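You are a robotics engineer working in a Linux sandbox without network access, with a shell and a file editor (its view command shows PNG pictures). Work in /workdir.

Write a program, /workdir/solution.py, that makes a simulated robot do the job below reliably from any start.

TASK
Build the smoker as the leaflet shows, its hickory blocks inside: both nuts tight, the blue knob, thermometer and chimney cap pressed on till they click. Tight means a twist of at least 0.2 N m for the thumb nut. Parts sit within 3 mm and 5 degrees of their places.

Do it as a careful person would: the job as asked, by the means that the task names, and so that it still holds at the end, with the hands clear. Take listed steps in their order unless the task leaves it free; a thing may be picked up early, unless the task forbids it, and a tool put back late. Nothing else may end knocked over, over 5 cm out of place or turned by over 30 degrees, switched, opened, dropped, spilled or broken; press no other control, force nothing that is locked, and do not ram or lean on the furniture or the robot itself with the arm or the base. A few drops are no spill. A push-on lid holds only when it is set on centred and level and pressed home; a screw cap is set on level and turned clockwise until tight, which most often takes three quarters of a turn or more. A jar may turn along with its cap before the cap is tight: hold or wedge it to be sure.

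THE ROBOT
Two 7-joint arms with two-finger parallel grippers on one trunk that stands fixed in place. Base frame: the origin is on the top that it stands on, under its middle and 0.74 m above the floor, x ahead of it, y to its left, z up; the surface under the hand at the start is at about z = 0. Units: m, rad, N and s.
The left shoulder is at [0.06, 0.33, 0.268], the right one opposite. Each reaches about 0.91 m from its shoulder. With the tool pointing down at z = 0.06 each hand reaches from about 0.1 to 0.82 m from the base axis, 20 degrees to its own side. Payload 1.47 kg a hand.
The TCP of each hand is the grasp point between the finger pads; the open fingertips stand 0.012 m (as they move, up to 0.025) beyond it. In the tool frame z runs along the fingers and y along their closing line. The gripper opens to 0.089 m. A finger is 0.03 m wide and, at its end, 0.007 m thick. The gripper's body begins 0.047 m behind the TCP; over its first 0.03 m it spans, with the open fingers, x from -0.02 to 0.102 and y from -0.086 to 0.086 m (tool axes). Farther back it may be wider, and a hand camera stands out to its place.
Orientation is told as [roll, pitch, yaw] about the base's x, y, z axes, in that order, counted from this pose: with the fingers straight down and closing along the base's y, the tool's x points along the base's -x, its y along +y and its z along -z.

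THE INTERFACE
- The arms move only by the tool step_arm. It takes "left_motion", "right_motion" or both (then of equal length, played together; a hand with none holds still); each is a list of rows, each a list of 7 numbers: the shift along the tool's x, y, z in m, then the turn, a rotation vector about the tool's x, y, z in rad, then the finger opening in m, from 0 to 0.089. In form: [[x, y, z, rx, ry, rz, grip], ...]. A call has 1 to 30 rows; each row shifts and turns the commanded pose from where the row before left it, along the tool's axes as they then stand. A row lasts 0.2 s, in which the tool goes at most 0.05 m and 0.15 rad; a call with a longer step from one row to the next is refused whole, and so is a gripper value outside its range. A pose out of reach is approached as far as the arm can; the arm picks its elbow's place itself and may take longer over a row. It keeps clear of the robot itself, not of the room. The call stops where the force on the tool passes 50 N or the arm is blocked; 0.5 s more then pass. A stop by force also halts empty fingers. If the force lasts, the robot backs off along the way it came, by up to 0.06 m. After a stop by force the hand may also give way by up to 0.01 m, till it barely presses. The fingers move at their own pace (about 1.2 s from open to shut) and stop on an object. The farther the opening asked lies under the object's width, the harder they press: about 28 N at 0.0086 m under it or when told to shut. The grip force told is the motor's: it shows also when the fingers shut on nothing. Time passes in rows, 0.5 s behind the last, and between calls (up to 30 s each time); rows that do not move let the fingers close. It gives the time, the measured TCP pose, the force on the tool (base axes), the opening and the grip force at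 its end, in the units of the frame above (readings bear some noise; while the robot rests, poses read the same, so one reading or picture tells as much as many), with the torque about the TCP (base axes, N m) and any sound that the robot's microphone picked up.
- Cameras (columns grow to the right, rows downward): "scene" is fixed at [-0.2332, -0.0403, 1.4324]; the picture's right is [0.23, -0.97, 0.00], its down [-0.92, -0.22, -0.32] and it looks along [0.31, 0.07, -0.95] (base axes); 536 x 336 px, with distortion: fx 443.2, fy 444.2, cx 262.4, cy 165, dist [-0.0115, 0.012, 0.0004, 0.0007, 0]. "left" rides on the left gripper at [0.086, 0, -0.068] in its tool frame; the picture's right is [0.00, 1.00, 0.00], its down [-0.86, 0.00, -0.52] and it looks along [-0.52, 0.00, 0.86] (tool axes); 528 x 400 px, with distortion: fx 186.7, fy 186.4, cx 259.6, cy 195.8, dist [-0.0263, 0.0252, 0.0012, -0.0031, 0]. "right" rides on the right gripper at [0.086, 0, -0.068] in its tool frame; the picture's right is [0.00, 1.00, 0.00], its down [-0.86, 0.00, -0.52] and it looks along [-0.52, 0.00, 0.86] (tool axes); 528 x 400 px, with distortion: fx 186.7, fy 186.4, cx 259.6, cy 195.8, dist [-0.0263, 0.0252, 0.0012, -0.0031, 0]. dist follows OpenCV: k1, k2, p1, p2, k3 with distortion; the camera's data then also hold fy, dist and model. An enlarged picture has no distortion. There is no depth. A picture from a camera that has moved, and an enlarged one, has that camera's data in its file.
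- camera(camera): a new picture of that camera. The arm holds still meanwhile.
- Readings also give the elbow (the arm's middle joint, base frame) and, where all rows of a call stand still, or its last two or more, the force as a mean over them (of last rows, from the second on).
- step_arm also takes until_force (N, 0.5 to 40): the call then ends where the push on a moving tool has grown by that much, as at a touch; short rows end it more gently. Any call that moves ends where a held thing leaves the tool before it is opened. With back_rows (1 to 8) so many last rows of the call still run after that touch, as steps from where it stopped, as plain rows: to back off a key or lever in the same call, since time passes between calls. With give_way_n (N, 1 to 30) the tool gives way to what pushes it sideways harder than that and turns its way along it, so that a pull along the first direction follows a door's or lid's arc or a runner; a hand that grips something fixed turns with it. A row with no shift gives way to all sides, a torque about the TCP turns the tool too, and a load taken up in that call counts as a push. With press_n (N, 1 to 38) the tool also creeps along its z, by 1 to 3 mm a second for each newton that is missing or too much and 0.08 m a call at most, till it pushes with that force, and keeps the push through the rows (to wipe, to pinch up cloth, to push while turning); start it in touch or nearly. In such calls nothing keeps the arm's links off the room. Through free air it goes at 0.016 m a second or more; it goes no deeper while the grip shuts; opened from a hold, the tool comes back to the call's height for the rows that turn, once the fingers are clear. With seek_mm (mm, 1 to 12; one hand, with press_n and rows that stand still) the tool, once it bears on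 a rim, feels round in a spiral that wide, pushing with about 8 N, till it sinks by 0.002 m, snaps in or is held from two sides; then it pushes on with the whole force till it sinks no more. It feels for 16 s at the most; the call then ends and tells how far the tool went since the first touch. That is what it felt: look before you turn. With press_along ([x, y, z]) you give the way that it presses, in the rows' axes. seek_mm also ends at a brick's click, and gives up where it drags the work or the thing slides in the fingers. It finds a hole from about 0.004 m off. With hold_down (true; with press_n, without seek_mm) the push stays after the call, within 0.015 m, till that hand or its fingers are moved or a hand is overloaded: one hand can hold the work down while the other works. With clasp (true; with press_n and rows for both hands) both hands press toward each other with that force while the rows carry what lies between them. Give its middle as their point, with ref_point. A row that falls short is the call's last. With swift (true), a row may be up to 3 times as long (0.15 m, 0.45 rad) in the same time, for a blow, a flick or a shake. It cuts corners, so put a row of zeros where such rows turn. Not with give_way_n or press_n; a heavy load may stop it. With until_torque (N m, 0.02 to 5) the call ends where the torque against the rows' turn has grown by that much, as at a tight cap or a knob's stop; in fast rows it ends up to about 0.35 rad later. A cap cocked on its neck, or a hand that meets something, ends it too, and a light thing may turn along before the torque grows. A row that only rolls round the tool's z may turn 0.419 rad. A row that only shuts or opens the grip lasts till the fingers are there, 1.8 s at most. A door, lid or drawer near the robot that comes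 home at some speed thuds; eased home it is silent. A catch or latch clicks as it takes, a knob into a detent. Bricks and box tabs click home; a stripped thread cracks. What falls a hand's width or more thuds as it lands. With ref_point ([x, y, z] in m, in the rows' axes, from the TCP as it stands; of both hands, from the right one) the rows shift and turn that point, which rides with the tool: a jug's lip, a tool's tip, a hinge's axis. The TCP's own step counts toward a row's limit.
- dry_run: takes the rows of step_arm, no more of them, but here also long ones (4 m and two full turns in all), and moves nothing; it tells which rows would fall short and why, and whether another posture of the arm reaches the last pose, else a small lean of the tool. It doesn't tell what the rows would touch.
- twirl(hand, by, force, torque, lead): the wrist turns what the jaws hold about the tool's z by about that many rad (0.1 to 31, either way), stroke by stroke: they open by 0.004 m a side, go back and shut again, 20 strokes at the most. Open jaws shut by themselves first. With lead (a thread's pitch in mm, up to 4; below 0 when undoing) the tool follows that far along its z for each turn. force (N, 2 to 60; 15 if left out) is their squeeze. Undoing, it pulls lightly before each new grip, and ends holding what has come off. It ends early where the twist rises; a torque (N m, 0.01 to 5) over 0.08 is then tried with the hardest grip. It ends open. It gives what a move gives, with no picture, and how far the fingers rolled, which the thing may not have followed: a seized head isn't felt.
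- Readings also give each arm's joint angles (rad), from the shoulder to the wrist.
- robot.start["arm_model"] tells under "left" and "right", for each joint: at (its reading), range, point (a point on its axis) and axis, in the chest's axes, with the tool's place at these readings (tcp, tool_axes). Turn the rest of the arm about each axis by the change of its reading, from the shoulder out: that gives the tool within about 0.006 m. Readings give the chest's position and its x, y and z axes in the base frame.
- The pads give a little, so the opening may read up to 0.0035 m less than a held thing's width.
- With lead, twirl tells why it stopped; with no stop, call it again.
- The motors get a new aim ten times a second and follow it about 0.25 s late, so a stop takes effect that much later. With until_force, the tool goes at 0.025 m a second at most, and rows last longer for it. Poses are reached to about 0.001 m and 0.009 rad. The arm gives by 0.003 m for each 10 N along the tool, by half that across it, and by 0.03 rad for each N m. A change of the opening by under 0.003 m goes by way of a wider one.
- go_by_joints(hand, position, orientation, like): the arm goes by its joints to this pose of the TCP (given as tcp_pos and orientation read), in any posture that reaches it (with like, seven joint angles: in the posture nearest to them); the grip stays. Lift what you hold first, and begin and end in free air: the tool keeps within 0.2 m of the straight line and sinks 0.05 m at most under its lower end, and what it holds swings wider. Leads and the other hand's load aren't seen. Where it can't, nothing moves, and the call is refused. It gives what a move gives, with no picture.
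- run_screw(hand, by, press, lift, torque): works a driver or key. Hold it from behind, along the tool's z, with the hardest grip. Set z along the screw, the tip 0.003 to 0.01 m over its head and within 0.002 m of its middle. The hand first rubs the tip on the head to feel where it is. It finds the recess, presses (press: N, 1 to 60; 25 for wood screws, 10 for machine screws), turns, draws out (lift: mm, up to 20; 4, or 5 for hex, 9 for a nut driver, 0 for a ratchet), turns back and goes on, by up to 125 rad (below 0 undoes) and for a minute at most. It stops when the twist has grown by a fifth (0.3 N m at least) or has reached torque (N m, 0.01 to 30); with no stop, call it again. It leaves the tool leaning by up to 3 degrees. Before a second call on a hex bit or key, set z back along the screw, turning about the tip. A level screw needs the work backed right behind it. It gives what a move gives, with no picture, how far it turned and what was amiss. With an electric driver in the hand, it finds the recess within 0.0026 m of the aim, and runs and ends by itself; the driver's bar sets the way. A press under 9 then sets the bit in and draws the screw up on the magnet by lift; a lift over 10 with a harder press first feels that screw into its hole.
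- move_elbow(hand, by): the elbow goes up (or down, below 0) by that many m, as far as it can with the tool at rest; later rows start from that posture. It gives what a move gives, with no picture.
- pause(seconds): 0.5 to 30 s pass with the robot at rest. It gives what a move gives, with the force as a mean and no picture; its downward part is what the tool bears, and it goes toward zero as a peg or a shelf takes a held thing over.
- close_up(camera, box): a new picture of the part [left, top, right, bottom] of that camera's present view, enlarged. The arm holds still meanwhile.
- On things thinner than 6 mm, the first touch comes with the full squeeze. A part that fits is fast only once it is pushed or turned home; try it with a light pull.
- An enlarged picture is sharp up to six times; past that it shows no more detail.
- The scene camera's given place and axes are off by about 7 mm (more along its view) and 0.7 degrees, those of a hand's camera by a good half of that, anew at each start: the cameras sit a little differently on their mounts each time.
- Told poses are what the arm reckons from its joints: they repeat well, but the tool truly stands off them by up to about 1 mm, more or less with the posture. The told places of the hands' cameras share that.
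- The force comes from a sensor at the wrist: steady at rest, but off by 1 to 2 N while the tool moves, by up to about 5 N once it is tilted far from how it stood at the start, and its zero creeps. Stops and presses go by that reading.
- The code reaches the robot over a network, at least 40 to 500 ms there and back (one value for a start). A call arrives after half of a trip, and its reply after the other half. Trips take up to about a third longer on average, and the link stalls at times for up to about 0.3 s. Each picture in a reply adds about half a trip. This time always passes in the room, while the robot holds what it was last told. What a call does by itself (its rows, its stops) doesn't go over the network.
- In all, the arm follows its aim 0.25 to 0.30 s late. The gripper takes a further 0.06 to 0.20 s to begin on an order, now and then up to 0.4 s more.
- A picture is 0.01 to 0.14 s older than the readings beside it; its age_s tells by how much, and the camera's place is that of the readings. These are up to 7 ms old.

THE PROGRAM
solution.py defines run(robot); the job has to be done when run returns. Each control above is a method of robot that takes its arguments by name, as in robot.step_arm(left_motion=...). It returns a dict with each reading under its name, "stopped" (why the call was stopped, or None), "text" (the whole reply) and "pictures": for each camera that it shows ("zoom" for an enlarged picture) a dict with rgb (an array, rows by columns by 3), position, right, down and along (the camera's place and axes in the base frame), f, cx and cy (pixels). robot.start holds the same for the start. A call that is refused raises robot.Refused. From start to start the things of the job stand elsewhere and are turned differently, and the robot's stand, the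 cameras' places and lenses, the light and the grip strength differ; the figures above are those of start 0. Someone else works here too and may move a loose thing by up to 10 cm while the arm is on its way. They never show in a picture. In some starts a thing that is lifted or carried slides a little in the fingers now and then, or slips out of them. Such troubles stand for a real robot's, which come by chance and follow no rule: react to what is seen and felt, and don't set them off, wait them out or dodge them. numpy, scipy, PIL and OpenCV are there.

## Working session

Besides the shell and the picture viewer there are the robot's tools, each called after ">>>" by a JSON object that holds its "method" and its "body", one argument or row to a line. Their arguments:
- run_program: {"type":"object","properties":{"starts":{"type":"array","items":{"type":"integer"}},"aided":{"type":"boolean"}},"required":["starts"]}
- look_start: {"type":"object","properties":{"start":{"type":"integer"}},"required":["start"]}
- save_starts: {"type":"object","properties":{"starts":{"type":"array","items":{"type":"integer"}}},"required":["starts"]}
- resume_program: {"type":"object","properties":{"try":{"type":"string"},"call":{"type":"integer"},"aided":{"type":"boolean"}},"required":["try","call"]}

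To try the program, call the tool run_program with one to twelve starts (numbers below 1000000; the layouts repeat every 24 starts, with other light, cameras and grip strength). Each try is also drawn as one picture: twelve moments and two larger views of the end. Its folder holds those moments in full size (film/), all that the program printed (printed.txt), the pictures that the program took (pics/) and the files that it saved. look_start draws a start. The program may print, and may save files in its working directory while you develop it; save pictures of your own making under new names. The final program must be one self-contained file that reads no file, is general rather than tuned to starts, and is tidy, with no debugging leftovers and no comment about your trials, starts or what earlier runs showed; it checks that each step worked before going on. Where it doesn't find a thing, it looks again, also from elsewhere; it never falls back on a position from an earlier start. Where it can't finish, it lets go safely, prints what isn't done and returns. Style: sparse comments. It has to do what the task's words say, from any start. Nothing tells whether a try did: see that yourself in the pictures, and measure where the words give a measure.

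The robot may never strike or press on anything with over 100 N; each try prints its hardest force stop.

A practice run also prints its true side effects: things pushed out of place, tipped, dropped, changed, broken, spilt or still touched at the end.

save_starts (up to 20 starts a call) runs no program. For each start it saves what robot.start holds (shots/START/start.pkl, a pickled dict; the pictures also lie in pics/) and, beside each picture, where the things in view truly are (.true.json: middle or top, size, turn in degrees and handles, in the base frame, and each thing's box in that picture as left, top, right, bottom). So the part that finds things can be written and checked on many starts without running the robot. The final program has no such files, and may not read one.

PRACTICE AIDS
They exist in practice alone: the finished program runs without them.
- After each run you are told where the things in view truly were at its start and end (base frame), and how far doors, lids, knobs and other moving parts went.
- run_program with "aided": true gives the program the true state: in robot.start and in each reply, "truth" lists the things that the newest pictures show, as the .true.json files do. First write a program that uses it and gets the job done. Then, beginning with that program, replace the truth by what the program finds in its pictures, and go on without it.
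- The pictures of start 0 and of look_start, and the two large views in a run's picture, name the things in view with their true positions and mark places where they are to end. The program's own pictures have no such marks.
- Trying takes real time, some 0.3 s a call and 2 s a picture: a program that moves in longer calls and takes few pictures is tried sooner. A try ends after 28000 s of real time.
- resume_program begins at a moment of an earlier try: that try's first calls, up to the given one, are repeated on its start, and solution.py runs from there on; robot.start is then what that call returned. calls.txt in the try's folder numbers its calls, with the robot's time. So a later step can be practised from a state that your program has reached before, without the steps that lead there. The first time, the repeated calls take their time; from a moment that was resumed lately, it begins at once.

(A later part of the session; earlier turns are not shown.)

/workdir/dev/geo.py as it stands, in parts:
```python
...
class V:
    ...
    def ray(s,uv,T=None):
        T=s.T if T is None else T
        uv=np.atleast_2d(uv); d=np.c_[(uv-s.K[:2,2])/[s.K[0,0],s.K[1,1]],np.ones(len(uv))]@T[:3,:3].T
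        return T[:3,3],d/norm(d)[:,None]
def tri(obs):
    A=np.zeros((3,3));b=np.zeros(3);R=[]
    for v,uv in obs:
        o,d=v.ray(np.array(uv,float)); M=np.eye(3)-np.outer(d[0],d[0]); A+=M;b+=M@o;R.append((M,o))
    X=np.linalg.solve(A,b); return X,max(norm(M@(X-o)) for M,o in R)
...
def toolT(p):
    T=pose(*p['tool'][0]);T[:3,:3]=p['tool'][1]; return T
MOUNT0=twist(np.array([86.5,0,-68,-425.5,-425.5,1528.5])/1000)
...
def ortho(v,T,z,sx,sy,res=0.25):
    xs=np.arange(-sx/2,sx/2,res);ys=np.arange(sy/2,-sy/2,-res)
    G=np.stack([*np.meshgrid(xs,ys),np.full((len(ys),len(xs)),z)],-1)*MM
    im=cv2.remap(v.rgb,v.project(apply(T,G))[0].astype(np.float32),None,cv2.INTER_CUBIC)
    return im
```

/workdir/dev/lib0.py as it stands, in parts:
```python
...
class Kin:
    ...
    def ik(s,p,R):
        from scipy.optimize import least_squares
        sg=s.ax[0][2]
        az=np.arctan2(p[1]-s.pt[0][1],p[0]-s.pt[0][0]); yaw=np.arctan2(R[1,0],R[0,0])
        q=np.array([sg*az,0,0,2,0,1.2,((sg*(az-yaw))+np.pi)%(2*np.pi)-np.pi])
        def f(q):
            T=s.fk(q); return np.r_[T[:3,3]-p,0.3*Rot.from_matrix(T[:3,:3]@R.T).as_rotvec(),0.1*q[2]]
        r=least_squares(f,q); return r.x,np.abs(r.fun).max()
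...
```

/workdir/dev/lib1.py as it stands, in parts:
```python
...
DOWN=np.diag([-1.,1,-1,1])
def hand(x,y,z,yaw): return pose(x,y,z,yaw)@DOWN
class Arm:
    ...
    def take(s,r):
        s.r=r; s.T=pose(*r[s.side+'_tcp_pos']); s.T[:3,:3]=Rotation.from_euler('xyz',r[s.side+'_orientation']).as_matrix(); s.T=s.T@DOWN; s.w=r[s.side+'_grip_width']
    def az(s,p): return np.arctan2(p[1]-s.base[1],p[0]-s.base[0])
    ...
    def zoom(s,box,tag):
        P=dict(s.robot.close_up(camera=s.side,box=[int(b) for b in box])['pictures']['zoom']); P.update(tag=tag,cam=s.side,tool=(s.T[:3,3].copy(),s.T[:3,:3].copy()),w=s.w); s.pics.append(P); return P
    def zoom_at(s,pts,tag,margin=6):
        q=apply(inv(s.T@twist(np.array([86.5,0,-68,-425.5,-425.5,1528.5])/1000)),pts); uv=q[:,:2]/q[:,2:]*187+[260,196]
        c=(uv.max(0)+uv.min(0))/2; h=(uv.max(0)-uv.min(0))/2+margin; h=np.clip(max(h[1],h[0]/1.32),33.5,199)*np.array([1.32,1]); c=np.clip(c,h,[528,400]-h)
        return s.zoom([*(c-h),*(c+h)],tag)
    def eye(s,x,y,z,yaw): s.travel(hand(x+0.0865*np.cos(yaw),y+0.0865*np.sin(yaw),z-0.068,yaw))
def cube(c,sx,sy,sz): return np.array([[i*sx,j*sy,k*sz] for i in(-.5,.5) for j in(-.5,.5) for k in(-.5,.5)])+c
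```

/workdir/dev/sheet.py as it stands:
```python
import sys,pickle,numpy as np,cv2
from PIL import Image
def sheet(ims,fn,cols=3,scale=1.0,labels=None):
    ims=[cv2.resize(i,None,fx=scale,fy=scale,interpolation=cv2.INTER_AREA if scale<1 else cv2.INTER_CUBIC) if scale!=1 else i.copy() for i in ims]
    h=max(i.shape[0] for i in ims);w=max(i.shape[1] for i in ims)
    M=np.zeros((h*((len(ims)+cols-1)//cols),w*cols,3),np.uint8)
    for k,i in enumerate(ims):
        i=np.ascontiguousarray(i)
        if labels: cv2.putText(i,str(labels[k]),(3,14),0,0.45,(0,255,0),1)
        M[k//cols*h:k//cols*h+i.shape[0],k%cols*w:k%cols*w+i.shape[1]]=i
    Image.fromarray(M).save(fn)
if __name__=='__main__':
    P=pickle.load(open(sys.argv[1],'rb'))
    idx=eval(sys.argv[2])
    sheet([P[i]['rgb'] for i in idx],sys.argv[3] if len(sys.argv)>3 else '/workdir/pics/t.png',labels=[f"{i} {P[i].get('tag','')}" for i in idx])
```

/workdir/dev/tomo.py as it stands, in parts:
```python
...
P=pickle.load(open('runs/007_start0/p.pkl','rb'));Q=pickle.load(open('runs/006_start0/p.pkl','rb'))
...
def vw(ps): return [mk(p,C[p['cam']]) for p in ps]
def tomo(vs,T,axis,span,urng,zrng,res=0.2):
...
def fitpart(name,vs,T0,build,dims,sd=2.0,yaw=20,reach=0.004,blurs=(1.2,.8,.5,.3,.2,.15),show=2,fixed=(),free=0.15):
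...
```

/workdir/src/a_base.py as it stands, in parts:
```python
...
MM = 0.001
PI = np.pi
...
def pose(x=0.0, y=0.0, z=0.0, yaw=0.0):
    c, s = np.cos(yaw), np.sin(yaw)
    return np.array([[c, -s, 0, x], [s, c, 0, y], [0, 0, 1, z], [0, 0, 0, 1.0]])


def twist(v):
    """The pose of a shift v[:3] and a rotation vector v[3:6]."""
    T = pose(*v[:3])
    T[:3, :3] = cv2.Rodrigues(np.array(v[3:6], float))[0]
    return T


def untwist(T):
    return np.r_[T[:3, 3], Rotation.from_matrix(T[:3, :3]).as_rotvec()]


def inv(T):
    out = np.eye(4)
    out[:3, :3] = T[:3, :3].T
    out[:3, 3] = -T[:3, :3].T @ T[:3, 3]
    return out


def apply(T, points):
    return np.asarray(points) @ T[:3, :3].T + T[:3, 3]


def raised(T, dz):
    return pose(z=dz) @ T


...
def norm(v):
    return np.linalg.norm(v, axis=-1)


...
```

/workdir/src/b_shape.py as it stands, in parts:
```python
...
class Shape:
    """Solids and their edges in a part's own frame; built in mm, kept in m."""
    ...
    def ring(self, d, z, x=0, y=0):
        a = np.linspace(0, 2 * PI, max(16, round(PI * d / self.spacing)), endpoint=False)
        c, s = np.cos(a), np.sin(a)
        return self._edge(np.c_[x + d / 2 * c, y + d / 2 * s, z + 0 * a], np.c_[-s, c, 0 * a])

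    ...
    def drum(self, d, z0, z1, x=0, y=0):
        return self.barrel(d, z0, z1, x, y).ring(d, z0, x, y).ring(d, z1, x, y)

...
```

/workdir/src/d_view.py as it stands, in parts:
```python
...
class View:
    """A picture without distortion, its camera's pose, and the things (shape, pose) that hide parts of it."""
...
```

View /workdir/pics/t.png

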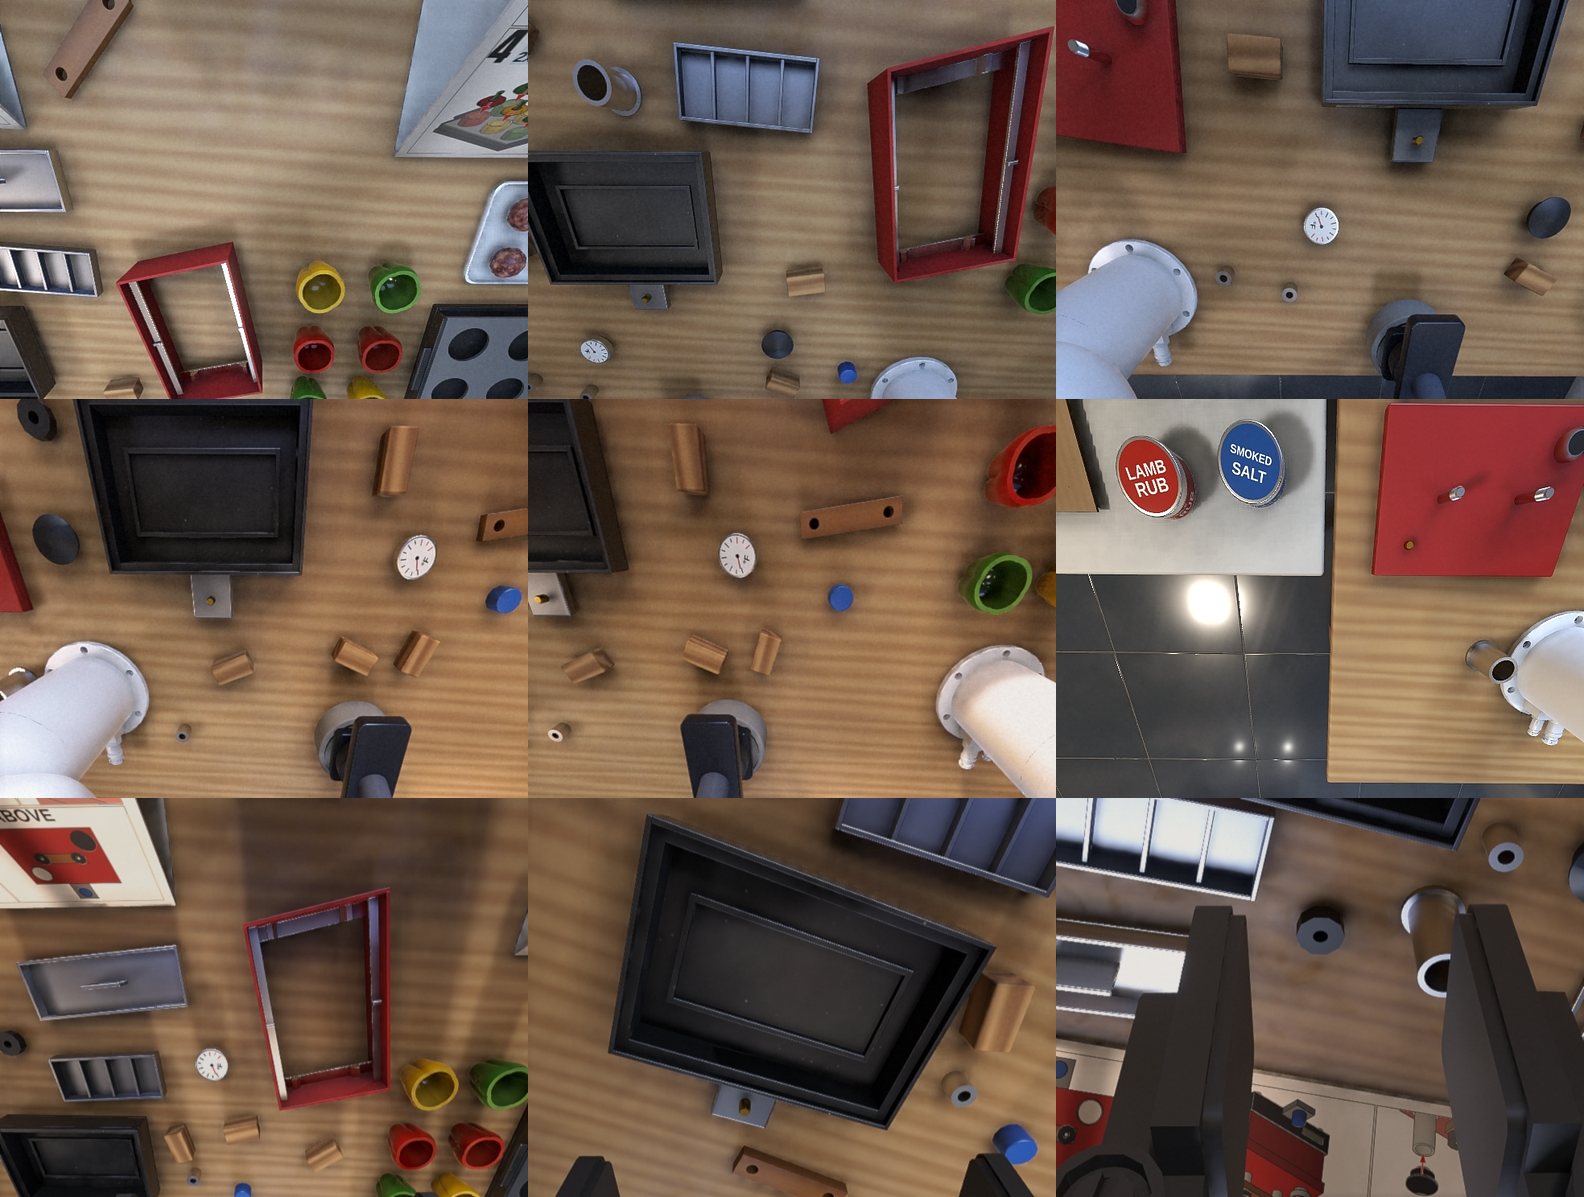

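```bash
cd /workdir && cat > t.py <<'E'
exec(open('/workdir/dev/tomo.py').read())
def vv(p): return V(p,C[p['cam']])
print(tri([(vv(P[33]),(272,222)),(vv(P[34]),(281,231))]))
X,_=tri([(vv(P[33]),(272,222)),(vv(P[34]),(281,231))]);print(X*1000)
ims=[]
ims+=fitpart('thermo',vw(P[33:35]),pose(*X[:2]),lambda h,dd,d,z1,z0,db:Shape(2).ring(dd,h).drum(d,z0,z1).drum(db,0,z0),dict(h=X[2]*1000,dd=35,d=38,z1=X[2]*1000-1.5,z0=12,db=28),yaw=0)
ims+=fitpart('cap',vw(P[35:38]),pose(.145,-.12),lambda z2,z1,d,z0:Shape(2).drum(42,z1,z2).drum(d,z0,z1),dict(z2=25,z1=23,d=32,z0=10),yaw=0,reach=.01,show=3)
S=pickle.load(open('runs/008_start26/p.pkl','rb'))['pics']
for n,i,uv,z in(('thermo',1,(211,266),.025),('knob',9,(490,345),.022)):
    o,d=V(S[i]).ray(np.array(uv)); print(n,(o+d[0]*(z-o[2])/d[0,2])*1000)
ims+=[S[18]['rgb']]
sheet(ims,'pics/t.png')
E
time python3 t.py
```

```text
(array([0.14, 0.11, 0.02]), np.float64(4.959235954903128e-05))
[142.36 112.5   20.17]
support 0.705 rms mm 0.076
thermo {'h': 20.0, 'dd': 36.7, 'd': 37.8, 'z1': 19.4, 'z0': 8.8, 'db': 26.0} [142.45 112.53   0.     0.     0.     0.  ]
support 0.868 rms mm 0.041
cap {'z2': 20.9, 'z1': 20.9, 'd': 31.7, 'z0': 6.7} [ 152.81 -129.09    0.      0.      0.      0.  ]
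thermo [433.8  -83.69  25.  ]
knob [241.09 -99.28  22.  ]
real	0m2.038s
user	0m2.040s
sys	0m0.135s
```

View /workdir/pics/t.png

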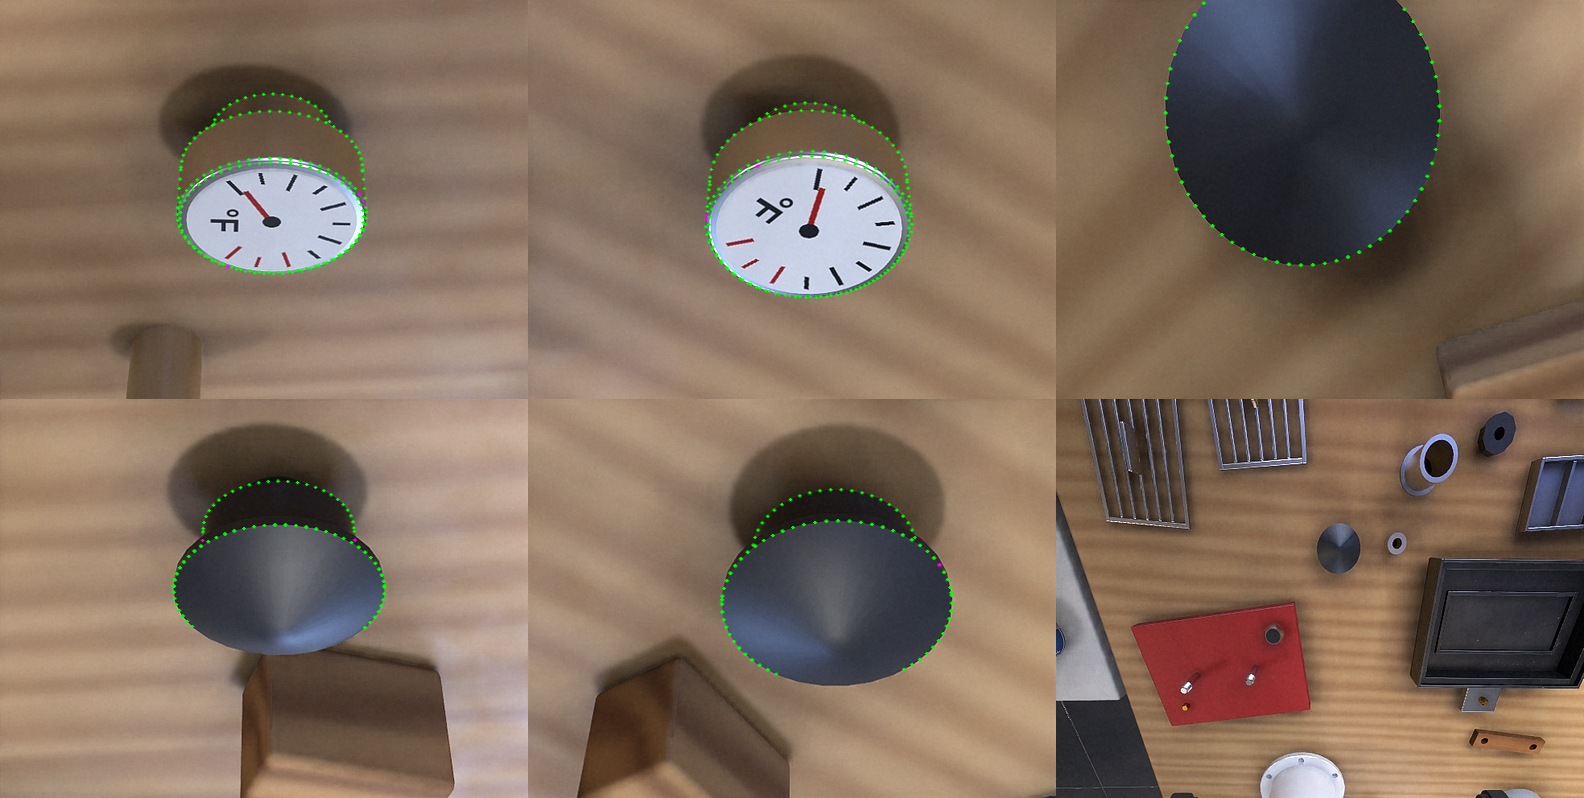

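```bash
cd /workdir && cat >> dev/lib1.py <<'E'
import sys; sys.path.insert(0,'/workdir/dev')
from lib0 import Kin
class Arm2(Arm):
    def __init__(s,robot,side,pics):
        Arm.__init__(s,robot,side,pics); s.cmd=s.T; s.kin=Kin(robot.start['arm_model'][side],np.array([0,0,0.268]))
    def hop(s,T):
        q,e=s.kin.ik(T[:3,3],T[:3,:3])
        s.take(s.robot.go_by_joints(hand=s.side,position=T[:3,3].tolist(),orientation=Rotation.from_matrix((T@DOWN)[:3,:3]).as_euler('xyz').tolist(),like=q.tolist())); s.cmd=T
        if s.r['stopped']: print(s.r['text'])
    def travel(s,T): s.hop(T)
    def move(s,Ts,**kw):
        rows=[];A=s.cmd
        for B in Ts:
            d=untwist(inv(A)@B); n=int(max(norm(d[:3])/0.03,norm(d[3:])/0.148))+1
            for k in range(n): rows.append([*(twist(d*k/n)[:3,:3].T@d[:3]/n),*(d[3:]/n),s.grip])
            A=B
        s.take(s.robot.step_arm(**{s.side+'_motion':np.array(rows).tolist()},**kw)); s.cmd=s.T if s.r['stopped'] else A
    def show(s,tag=''):
        print(tag,s.r['time_s'],(s.T[:3,3]*1000).round(1),s.w,s.r[s.side+'_grip_force'],s.r[s.side+'_contact_force'],s.r['stopped'],[l for l in s.r['text'].split('\n') if not l.startswith(('left','right','chest','time'))])
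E
cat > t.py <<'E'
exec(open('/workdir/dev/geo.py').read())
S=pickle.load(open('runs/008_start26/p.pkl','rb'))['pics']
for n,i,uv,z in(('cap',18,(283,149),.021),('spacer',18,(341,145),.02),('thermo',1,(211,266),.020),('nut',1,(11,244),.015),('knob',9,(490,345),.022),('spacer',9,(433,291),.02)):
    o,d=V(S[i]).ray(np.array(uv)); print(n,(o+d[0]*(z-o[2])/d[0,2])*1000)
E
python3 t.py
```

```text
cap [378.26 276.78  21.  ]
spacer [381.46 221.15  20.  ]
thermo [432.15 -82.88  20.  ]
nut [455.81 140.57  15.  ]
knob [241.09 -99.28  22.  ]
spacer [268.94 -36.3   20.  ]
```

```bash
cd /workdir && cat > solution.py <<'E'
exec(open('/workdir/dev/lib1.py').read())
def run(robot):
    t=time.time(); pics=[]
    L,R=Arm2(robot,'left',pics),Arm2(robot,'right',pics)
    R.travel(hand(0.33,-0.15,0.3,PI))
    L.travel(pose(0.33,0.14,0.36,-PI/2)@twist([0,0,0,0,-1.25,0])@DOWN)
    for yaw,gs in((PI,(0.089,)),(PI/2,(0.089,0.05,0.02))):
        R.travel(hand(0.33,-0.15,0.3,yaw))
        for g in gs:
            R.grip=g; R.move([R.cmd]); L.zoom_at(cube([0.33,-0.15,0.41],0.2,0.02,0.3),'grip')
            if g<0.06 or yaw==PI: L.zoom_at(cube([0.33,-0.15,0.33],0.1,0.02,0.12),'grip')
    R.travel(hand(0.21,-0.03,0.12,PI/2))
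    for k in range(8):
        R.move([R.cmd@pose(0.0002,0,0)]); R.show('fine'); print(robot.camera(camera='right')['pictures']['right']['position'])
    R.travel(hand(0.56,-0.36,0.12,PI))
    for g in (0.089,0.07,0.05,0.03,0.01):
        R.grip=g; R.move([hand(0.56,-0.36,0.035,PI)]); R.move([R.cmd]); R.move([hand(0.56,-0.36,z,PI) for z in np.arange(0.034,0.005,-0.001)],until_force=3); R.show('touch')
        R.move([hand(0.56,-0.36,0.04,PI)]); R.show('up')
    R.move([hand(0.56,-0.36,0.2,PI)])
    for n,x,y,yaw,z,g in(('thermo',.4293,-.0745,PI/2,0.032,0.06),('knob',.231,-.102,-PI/2,0.03,0.05),('nut',.453,.149,-PI/2-0.5,0.028,0.045),('cap',.371,.2826,PI,0.034,0.062),('bar',.138,.047,np.radians(81+180),0.027,0.045)):
        R.grip=g; R.travel(hand(x,y,0.17,yaw)); R.move([R.cmd]); R.move([hand(x,y,0.08,yaw)]); R.zoom_at(cube([x,y,0.01],0.05,0.05,0.03),n)
        R.move([hand(x,y,z,yaw)],until_force=8); R.show(n); R.grip=0; R.move([R.cmd]); R.show('shut')
        R.move([hand(x,y,0.17,yaw)]); R.show('lift'); R.zoom_at(cube([x,y,0.17-z+0.01],0.045,0.045,0.03),n)
        R.travel(hand(0.33,-0.03,0.36,PI/2)); L.zoom_at(cube([0.33,-0.03,0.37-z],0.04,0.02,0.03),n)
        R.travel(hand(x,y,0.17,yaw)); R.move([hand(x,y,z+0.01,yaw)]); R.move([hand(x,y,z-0.003,yaw)],until_force=4); R.show('down'); R.grip=g; R.move([R.cmd]); R.move([hand(x,y,0.17,yaw)])
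    pickle.dump(pics,open('p.pkl','wb')); print(time.time()-t)
E
```

```text
(no output)
```

>>> {"method": "run_program", "body": {
  "starts": [26]
}}

```text
start 26: the program crashed; ended at 135 s after 100 calls; force stops 0; side effects: none; picture: runs/009_start26/film.png
truly, at the start (base frame, m): smoker firebox middle [0.276, 0.104, 0.024], turned -91.0 degrees; wood pan middle [0.411, 0.046, 0.009], turned -88.0 degrees; hickory block middle [0.124, -0.187, 0.014], turned -140.0 degrees; hickory block middle [0.3, -0.222, 0.014], turned -145.0 degrees; hickory block middle [0.339, -0.111, 0.014], turned -169.0 degrees; hickory block middle [0.319, -0.028, 0.014], turned -77.0 degrees; smoker body middle [0.49, -0.196, 0.035], turned -169.0 degrees; drip pan middle [0.513, 0.024, 0.015], turned -85.0 degrees; half grate middle [0.446, 0.463, 0.012], turned -95.0 degrees; half grate middle [0.489, 0.355, 0.012], turned 93.0 degrees; smoker lid middle [0.249, 0.411, 0.033], turned -83.0 degrees; handle spacer middle [0.259, -0.039, 0.01], turned -87.0 degrees; handle spacer middle [0.374, 0.227, 0.01], turned 145.0 degrees; wooden handle bar middle [0.138, 0.047, 0.006], turned 81.0 degrees; chimney pipe middle [0.43, 0.209, 0.028], turned -32.0 degrees; thumb nut middle [0.453, 0.149, 0.008], turned 121.0 degrees
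truly, at the end (base frame, m): smoker firebox middle [0.276, 0.104, 0.024], turned -91.0 degrees; wood pan middle [0.411, 0.046, 0.009], turned -88.0 degrees; hickory block middle [0.124, -0.187, 0.014], turned -140.0 degrees; hickory block middle [0.3, -0.222, 0.014], turned -145.0 degrees; hickory block middle [0.339, -0.111, 0.014], turned -169.0 degrees; hickory block middle [0.319, -0.028, 0.014], turned -77.0 degrees; smoker body middle [0.49, -0.196, 0.035], turned -169.0 degrees; drip pan middle [0.513, 0.024, 0.015], turned -85.0 degrees; half grate middle [0.446, 0.463, 0.012], turned -95.0 degrees; half grate middle [0.489, 0.355, 0.012], turned 93.0 degrees; smoker lid middle [0.249, 0.411, 0.033], turned -83.0 degrees; handle spacer middle [0.259, -0.039, 0.01], turned -87.0 degrees; handle spacer middle [0.374, 0.227, 0.01], turned 145.0 degrees; wooden handle bar middle [0.138, 0.047, 0.006], turned 81.0 degrees; chimney pipe middle [0.43, 0.209, 0.028], turned -32.0 degrees; thumb nut middle [0.453, 0.149, 0.008], turned 123.0 degrees
2] None []
shut 71.6 [429.4 -74.9  31.9] 0.0375 23.4 [0.3, -0.3, 0.2] None []
lift 73.2 [428.6 -74.6 170. ] 0.0375 24.1 [0.1, -0.4, -0.2] None []
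down 79.4 [429.5 -74.3  31.7] 0.0375 23.4 [-0.2, -0.1, 0.8] stopped in row 1 (right hand): the force on the tool changed by as much as was asked; the commanded pose now lies on the row's line, as far along as the tool got ["stopped in row 1 (right hand): the force on the tool changed by as much as was asked; the commanded pose now lies on the row's line, as far along as the tool got"]
knob 91.7 [ 231.1 -101.8   29.5] 0.0505 0.0 [0.1, -0.3, 0.5] None []
shut 93.1 [ 231.2 -101.7   29.6] 0.0248 24.2 [0.3, 0.0, 0.8] None []
lift 94.7 [ 230.7 -102.4  170.1] 0.0248 24.0 [0.4, 0.0, 0.1] None []
down 106.4 [ 231.2 -101.9   29.6] 0.0257 23.9 [0.0, -0.1, 0.4] stopped in row 1 (right hand): the force on the tool changed by as much as was asked; the commanded pose now lies on the row's line, as far along as the tool got ["stopped in row 1 (right hand): the force on the tool changed by as much as was asked; the commanded pose now lies on the row's line, as far along as the tool got"]
nut 117.8 [452.8 148.9  28.2] 0.0451 0.0 [0.2, 0.1, 0.3] None []
shut 119.3 [452.8 149.   28. ] 0.0259 24.4 [0.0, 0.0, 0.3] None []
lift 120.9 [452.9 148.2 169.1] 0.0259 23.9 [0.2, 0.0, -0.2] None []
down 132.0 [452.9 149.1  27.7] 0.0259 24.3 [0.2, 0.0, 1.0] stopped in row 1 (right hand): the force on the tool changed by as much as was asked; the commanded pose now lies on the row's line, as far along as the tool got ["stopped in row 1 (right hand): the force on the tool changed by as much as was asked; the commanded pose now lies on the row's line, as far along as the tool got"]
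Traceback (most recent call last):
  File "solution.py", line 21, in run
    R.grip=g; R.travel(hand(x,y,0.17,yaw)); R.move([R.cmd]); R.move([hand(x,y,0.08,yaw)]); R.zoom_at(cube([x,y,0.01],0.05,0.05,0.03),n)
              ~~~~~~~~^^^^^^^^^^^^^^^^^^^^
  File "<string>", line 49, in travel
  File "<string>", line 47, in hop
Refused: it found no way there; nothing moved
```

```bash
cd /workdir; head -32 runs/009_start26/printed.txt; python3 dev/sheet.py runs/009_start26/p.pkl "[0,1,2,3,4,6]" pics/t.png;  python3 dev/sheet.py runs/009_start26/p.pkl "[8,9,11,12,14,15,17,18,21]" pics/t2.png
```

```text
fine 17.6 [209.8 -30.1 119.9] 0.02 0.1 [-0.1, 0.0, 0.0] None []
[ 0.2109 -0.1168  0.1891]
fine 18.5 [209.9 -30.  119.9] 0.02 0.1 [-0.2, 0.1, 0.0] None []
[ 0.2109 -0.1168  0.1891]
fine 19.4 [209.8 -30.9 120. ] 0.02 0.0 [-0.3, -0.2, 0.2] None []
[ 0.2109 -0.118   0.189 ]
fine 20.4 [209.7 -30.8 120. ] 0.02 0.1 [-0.3, 0.0, 0.3] None []
[ 0.2108 -0.1179  0.189 ]
fine 21.3 [209.7 -30.8 120. ] 0.02 0.0 [-0.2, -0.1, 0.3] None []
[ 0.2108 -0.1179  0.189 ]
fine 22.2 [209.7 -30.8 120. ] 0.02 0.0 [-0.2, 0.1, 0.2] None []
[ 0.2108 -0.1179  0.189 ]
fine 23.3 [209.7 -30.8 120. ] 0.02 0.0 [-0.2, 0.0, 0.1] None []
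[ 0.2108 -0.1179  0.189 ]
fine 24.2 [210.1 -32.1 119.9] 0.02 0.0 [-0.4, -0.3, 0.1] None []
[ 0.2108 -0.119   0.1888]
touch 32.4 [ 560.3 -359.9   29.7] 0.0888 0.1 [-0.6, 0.5, 0.8] stopped in row 8 (right hand): the force on the tool changed by as much as was asked; the commanded pose now lies on the row's line, as far along as the tool got ["stopped in row 8 (right hand): the force on the tool changed by as much as was asked; the commanded pose now lies on the row's line, as far along as the tool got"]
up 33.2 [ 559.6 -360.1   40. ] 0.0888 0.1 [-0.1, 0.1, 0.0] None []
touch 39.8 [ 559.3 -360.4   18.7] 0.0699 0.2 [-0.4, 0.2, 0.9] stopped in row 19 (right hand): the force on the tool changed by as much as was asked; the commanded pose now lies on the row's line, as far along as the tool got ["stopped in row 19 (right hand): the force on the tool changed by as much as was asked; the commanded pose now lies on the row's line, as far along as the tool got"]
up 40.6 [ 559.8 -359.4   39.5] 0.0699 0.2 [-0.1, -0.1, 0.0] None []
touch 46.2 [ 560.9 -359.4   23.1] 0.05 0.3 [-0.5, -0.2, 0.8] stopped in row 14 (right hand): the force on the tool changed by as much as was asked; the commanded pose now lies on the row's line, as far along as the tool got ["stopped in row 14 (right hand): the force on the tool changed by as much as was asked; the commanded pose now lies on the row's line, as far along as the tool got"]
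up 47.0 [ 559.4 -360.2   40. ] 0.05 0.0 [0.3, -0.2, 0.1] None []
touch 52.4 [ 559.6 -360.2   25. ] 0.03 0.0 [-0.2, -0.1, 0.9] stopped in row 13 (right hand): the force on the tool changed by as much as was asked; the commanded pose now lies on the row's line, as far along as the tool got ["stopped in row 13 (right hand): the force on the tool changed by as much as was asked; the commanded pose now lies on the row's line, as far along as the tool got"]
up 53.2 [ 560.  -359.9   39.7] 0.03 0.0 [0.3, 0.1, 0.1] None []
touch 58.4 [ 559.5 -360.1   25. ] 0.01 0.0 [0.1, 0.2, 0.5] stopped in row 12 (right hand): the force on the tool changed by as much as was asked; the commanded pose now lies on the row's line, as far along as the tool got ["stopped in row 12 (right hand): the force on the tool changed by as much as was asked; the commanded pose now lies on the row's line, as far along as the tool got"]
up 59.3 [ 560.8 -360.    40.5] 0.01 0.0 [0.0, -0.4, 0.5] None []
thermo 70.2 [429.2 -74.7  31.8] 0.0599 0.0 [-0.1, -0.3, 0.2] None []
shut 71.6 [429.4 -74.9  31.9] 0.0375 23.4 [0.3, -0.3, 0.2] None []
lift 73.2 [428.6 -74.6 170. ] 0.0375 24.1 [0.1, -0.4, -0.2] None []
down 79.4 [429.5 -74.3  31.7] 0.0375 23.4 [-0.2, -0.1, 0.8] stopped in row 1 (right hand): the force on the tool changed by as much as was asked; the commanded pose now lies on the row's line, as far along as the tool got ["stopped in row 1 (right hand): the force on the tool changed by as much as was asked; the commanded pose now lies on the row's line, as far along as the tool got"]
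knob 91.7 [ 231.1 -101.8   29.5] 0.0505 0.0 [0.1, -0.3, 0.5] None []
shut 93.1 [ 231.2 -101.7   29.6] 0.0248 24.2 [0.3, 0.0, 0.8] None []Traceback (most recent call last):
  File "/workdir/dev/sheet.py", line 13, in <module>
    P=pickle.load(open(sys.argv[1],'rb'))
                  ~~~~^^^^^^^^^^^^^^^^^^
FileNotFoundError: [Errno 2] No such file or directory: 'runs/009_start26/p.pkl'
Traceback (most recent call last):
  File "/workdir/dev/sheet.py", line 13, in <module>
    P=pickle.load(open(sys.argv[1],'rb'))
                  ~~~~^^^^^^^^^^^^^^^^^^
FileNotFoundError: [Errno 2] No such file or directory: 'runs/009_start26/p.pkl'
```

```bash
cd /workdir
cat >> dev/geo.py <<'E'
import json,glob
from PIL import Image
def loadpics(run,pat='*_zoom'):
    out=[]
    for f in sorted(glob.glob(f'/workdir/runs/{run}/pics/{pat}.json')):
        p={k:(np.array(v) if isinstance(v,list) else v) for k,v in json.load(open(f)).items()}; p['rgb']=np.array(Image.open(f[:-4]+'png').convert('RGB')); p['file']=f; out.append(p)
    return out
def grid(im,sx,sy,res,cx,cy,step=10):
    im=im.copy()
    for u in range(int(np.ceil((cx-sx/2)/step))*step,int(cx+sx/2),step):
        x=int((u-cx+sx/2)/res)
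        if u%(2*step)==0: cv2.putText(im,str(u),(x-8,10),0,.35,(255,255,0))
        for z in range(int(np.ceil((cy-sy/2)/step))*step,int(cy+sy/2),step):
            y=int((cy+sy/2-z)/res); cv2.circle(im,(x,y),0,(255,0,0),2 if u%(2*step)==0 and z%(2*step)==0 else 1)
            if z%(2*step)==0: cv2.putText(im,str(z),(0,y+4),0,.35,(255,255,0))
    return im
def gam(im,g=0.6): return (255*(im/255)**g).astype(np.uint8)
E
cat > t.py <<'E'
exec(open('/workdir/dev/geo.py').read())
P=loadpics('009_start26'); print(len(P))
ims=[]
def side(p,c,sx,sy,res,cy,step):
    v=View(p,V(p).T0); T=pose(*c)@twist([0,0,0,PI/2,0,0])@pose(0,cy*MM)
    return grid(gam(ortho(v,T,0,sx,sy,res)),sx,sy,res,0,cy,step)
ims=[side(P[i],(.33,-.15,.3),260,330,.5,130,10) for i in(0,2,5)]
sheet(ims,'pics/t.png')
ims=[side(P[i],(.33,-.15,.3),132,100,.25,20,5) for i in(1,4,6)]+[side(P[i],(.33,-.03,.36-z),66,50,.125,12,5) for i,z in((9,.032),(12,.03),(15,.028))]+[P[i]['rgb'] for i in(8,11,14)]
sheet(ims,'pics/t2.png')
E
python3 t.py
```

```text
16
```

View /workdir/pics/t.png

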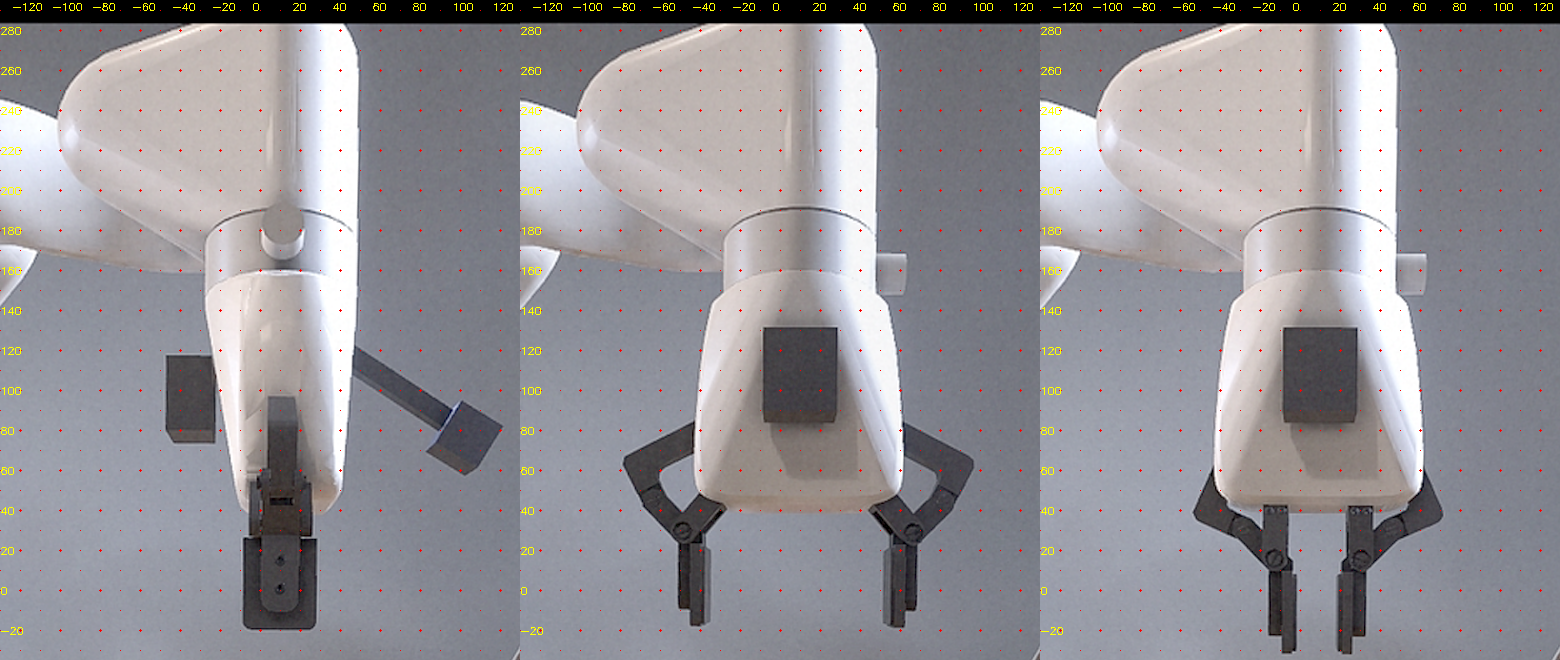

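View /workdir/pics/t2.png

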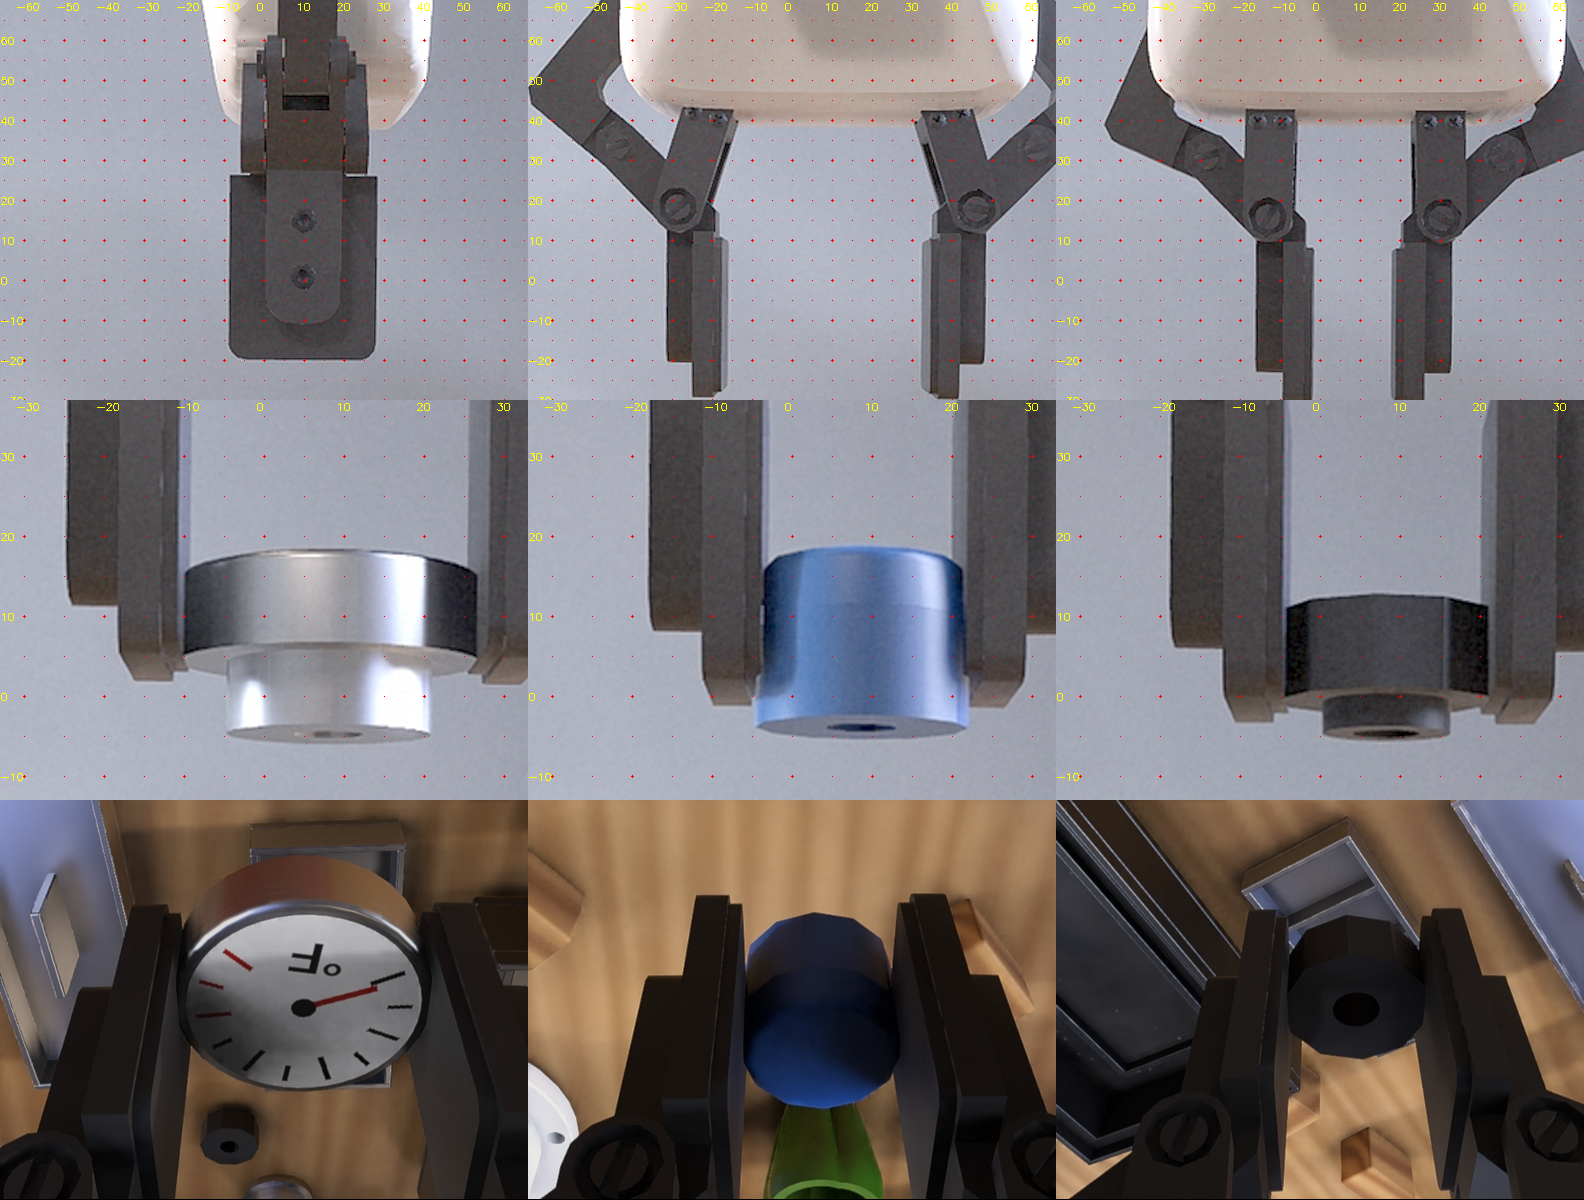

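```bash
cd /workdir
cat > t.py <<'E'
exec(open('/workdir/dev/geo.py').read())
for run,P in [(s,pickle.load(open(f'runs/008_start{s}/p.pkl','rb'))['pics']) for s in(24,25,26)]+[(0,pickle.load(open('runs/007_start0/p.pkl','rb')))]:
  for cam in('left','right'):
    ps=[p for p in P if p['cam']==cam]
    A=[toolT(p) for p in ps];B=[V(p).T0 for p in ps]
    def f(x): return np.concatenate([untwist(inv(twist(x[6:]*MM)@a@MOUNT0@twist(x[:6]*MM))@b)*[1,1,1,.3,.3,.3] for a,b in zip(A,B)])*1000
    r=least_squares(f,np.zeros(12)); print(run,cam,r.x,r.fun.reshape(-1,6).std(0)/[1,1,1,.3,.3,.3])
E
python3 t.py
```

```text
24 left [  0.17  10.97 -18.47  -0.37  -0.93   0.    -1.09   0.93 -22.32   0.5    0.34  -0.04] [0.38 0.25 0.24 0.98 0.98 0.87]
24 right [  0.1  -15.02  24.81  -0.84  -0.5    0.19  -0.79   1.42  29.9    1.11   0.1   -0.39] [0.22 0.11 0.23 0.72 0.68 0.86]
25 left [ -0.05 -10.82  17.35  -0.16  -0.65   1.96   0.79   0.43  19.83   0.52  -0.07   0.77] [0.27 0.3  0.3  1.15 1.02 1.15]
25 right [-0.01  0.71 -1.13 -0.55 -0.92  0.94  0.82  0.47 -0.93  0.43 -0.05  0.02] [0.18 0.2  0.21 1.13 0.44 0.86]
26 left [-0.01 -7.92 12.97 -0.32 -1.03  0.63  1.11 -0.59 14.45  0.17 -0.42 -0.12] [0.29 0.23 0.31 0.78 1.06 0.75]
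26 right [ 0.03 -3.25  5.38 -0.59 -0.5   1.29  0.88 -0.45  6.91  0.7   0.06  0.16] [0.19 0.18 0.2  0.81 0.7  0.9 ]
0 left [ 0.05  1.17 -1.79 -0.32  0.   -0.55 -0.19 -0.81 -2.32 -0.32  0.18 -0.07] [0.32 0.36 0.23 0.63 1.38 1.41]
0 right [ 0.11 -6.87 11.45 -0.38 -0.2  -0.09 -0.25 -0.64 13.85 -0.01  0.48 -0.13] [0.18 0.2  0.15 1.04 0.92 1.43]
```

```bash
cd /workdir && cat > solution.py <<'E'
exec(open('/workdir/dev/lib1.py').read())
def run(robot):
    t=time.time(); pics=[]
    L,R=Arm2(robot,'left',pics),Arm2(robot,'right',pics)
    tr={x['name']:x for x in robot.start['truth']}
    def calib(A):
        n='smoker firebox' if norm(tr['smoker firebox']['centre'][:2]-A.base)<0.62 else 'smoker body'
        c=np.array(tr[n]['centre'])
        for w in (-2.35,-0.8,0.8,2.35):
            yaw=A.az(c)+w+PI; p=c[:2]-0.02*np.array([np.cos(yaw),np.sin(yaw)])
            try: A.travel(hand(*p,0.2,yaw))
            except robot.Refused as e: print(A.side,'cal',w,e); continue
            A.move([A.cmd])
            A.zoom_at(apply(pose(*c,np.radians(tr[n]['yaw'])),cube([0,0,0],*tr[n]['size'])),'cal '+n)
        A.grip=0.03; A.move([raised(A.cmd,0.1)]); A.move([A.cmd]); A.zoom([200,190,320,281],'fingers'); A.grip=0.089
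    def look(A,x,y):
        try: A.eye(x,y,0.38,PI)
        except robot.Refused as e: print(A.side,x,y,e); return
        A.zoom([108,0,412,230],'survey')
    look(L,0.18,0.62)
    for x,y in((0.55,0.08),(0.55,-0.14),(0.55,-0.36),(0.2,-0.62),(0.38,-0.36),(0.38,-0.14),(0.22,-0.08),(0.22,0.12),(0.38,0.08)): look(R,x,y)
    calib(R); R.travel(hand(0.2,-0.6,0.33,2.0))
    for x,y in((0.38,0.74),(0.55,0.74),(0.55,0.52),(0.38,0.52),(0.38,0.3),(0.55,0.3)): look(L,x,y)
    calib(L)
    pickle.dump(dict(pics=pics,truth0=robot.start['truth'],truth=robot.camera(camera='scene')['truth']),open('p.pkl','wb'))
E
```

```text
(no output)
```

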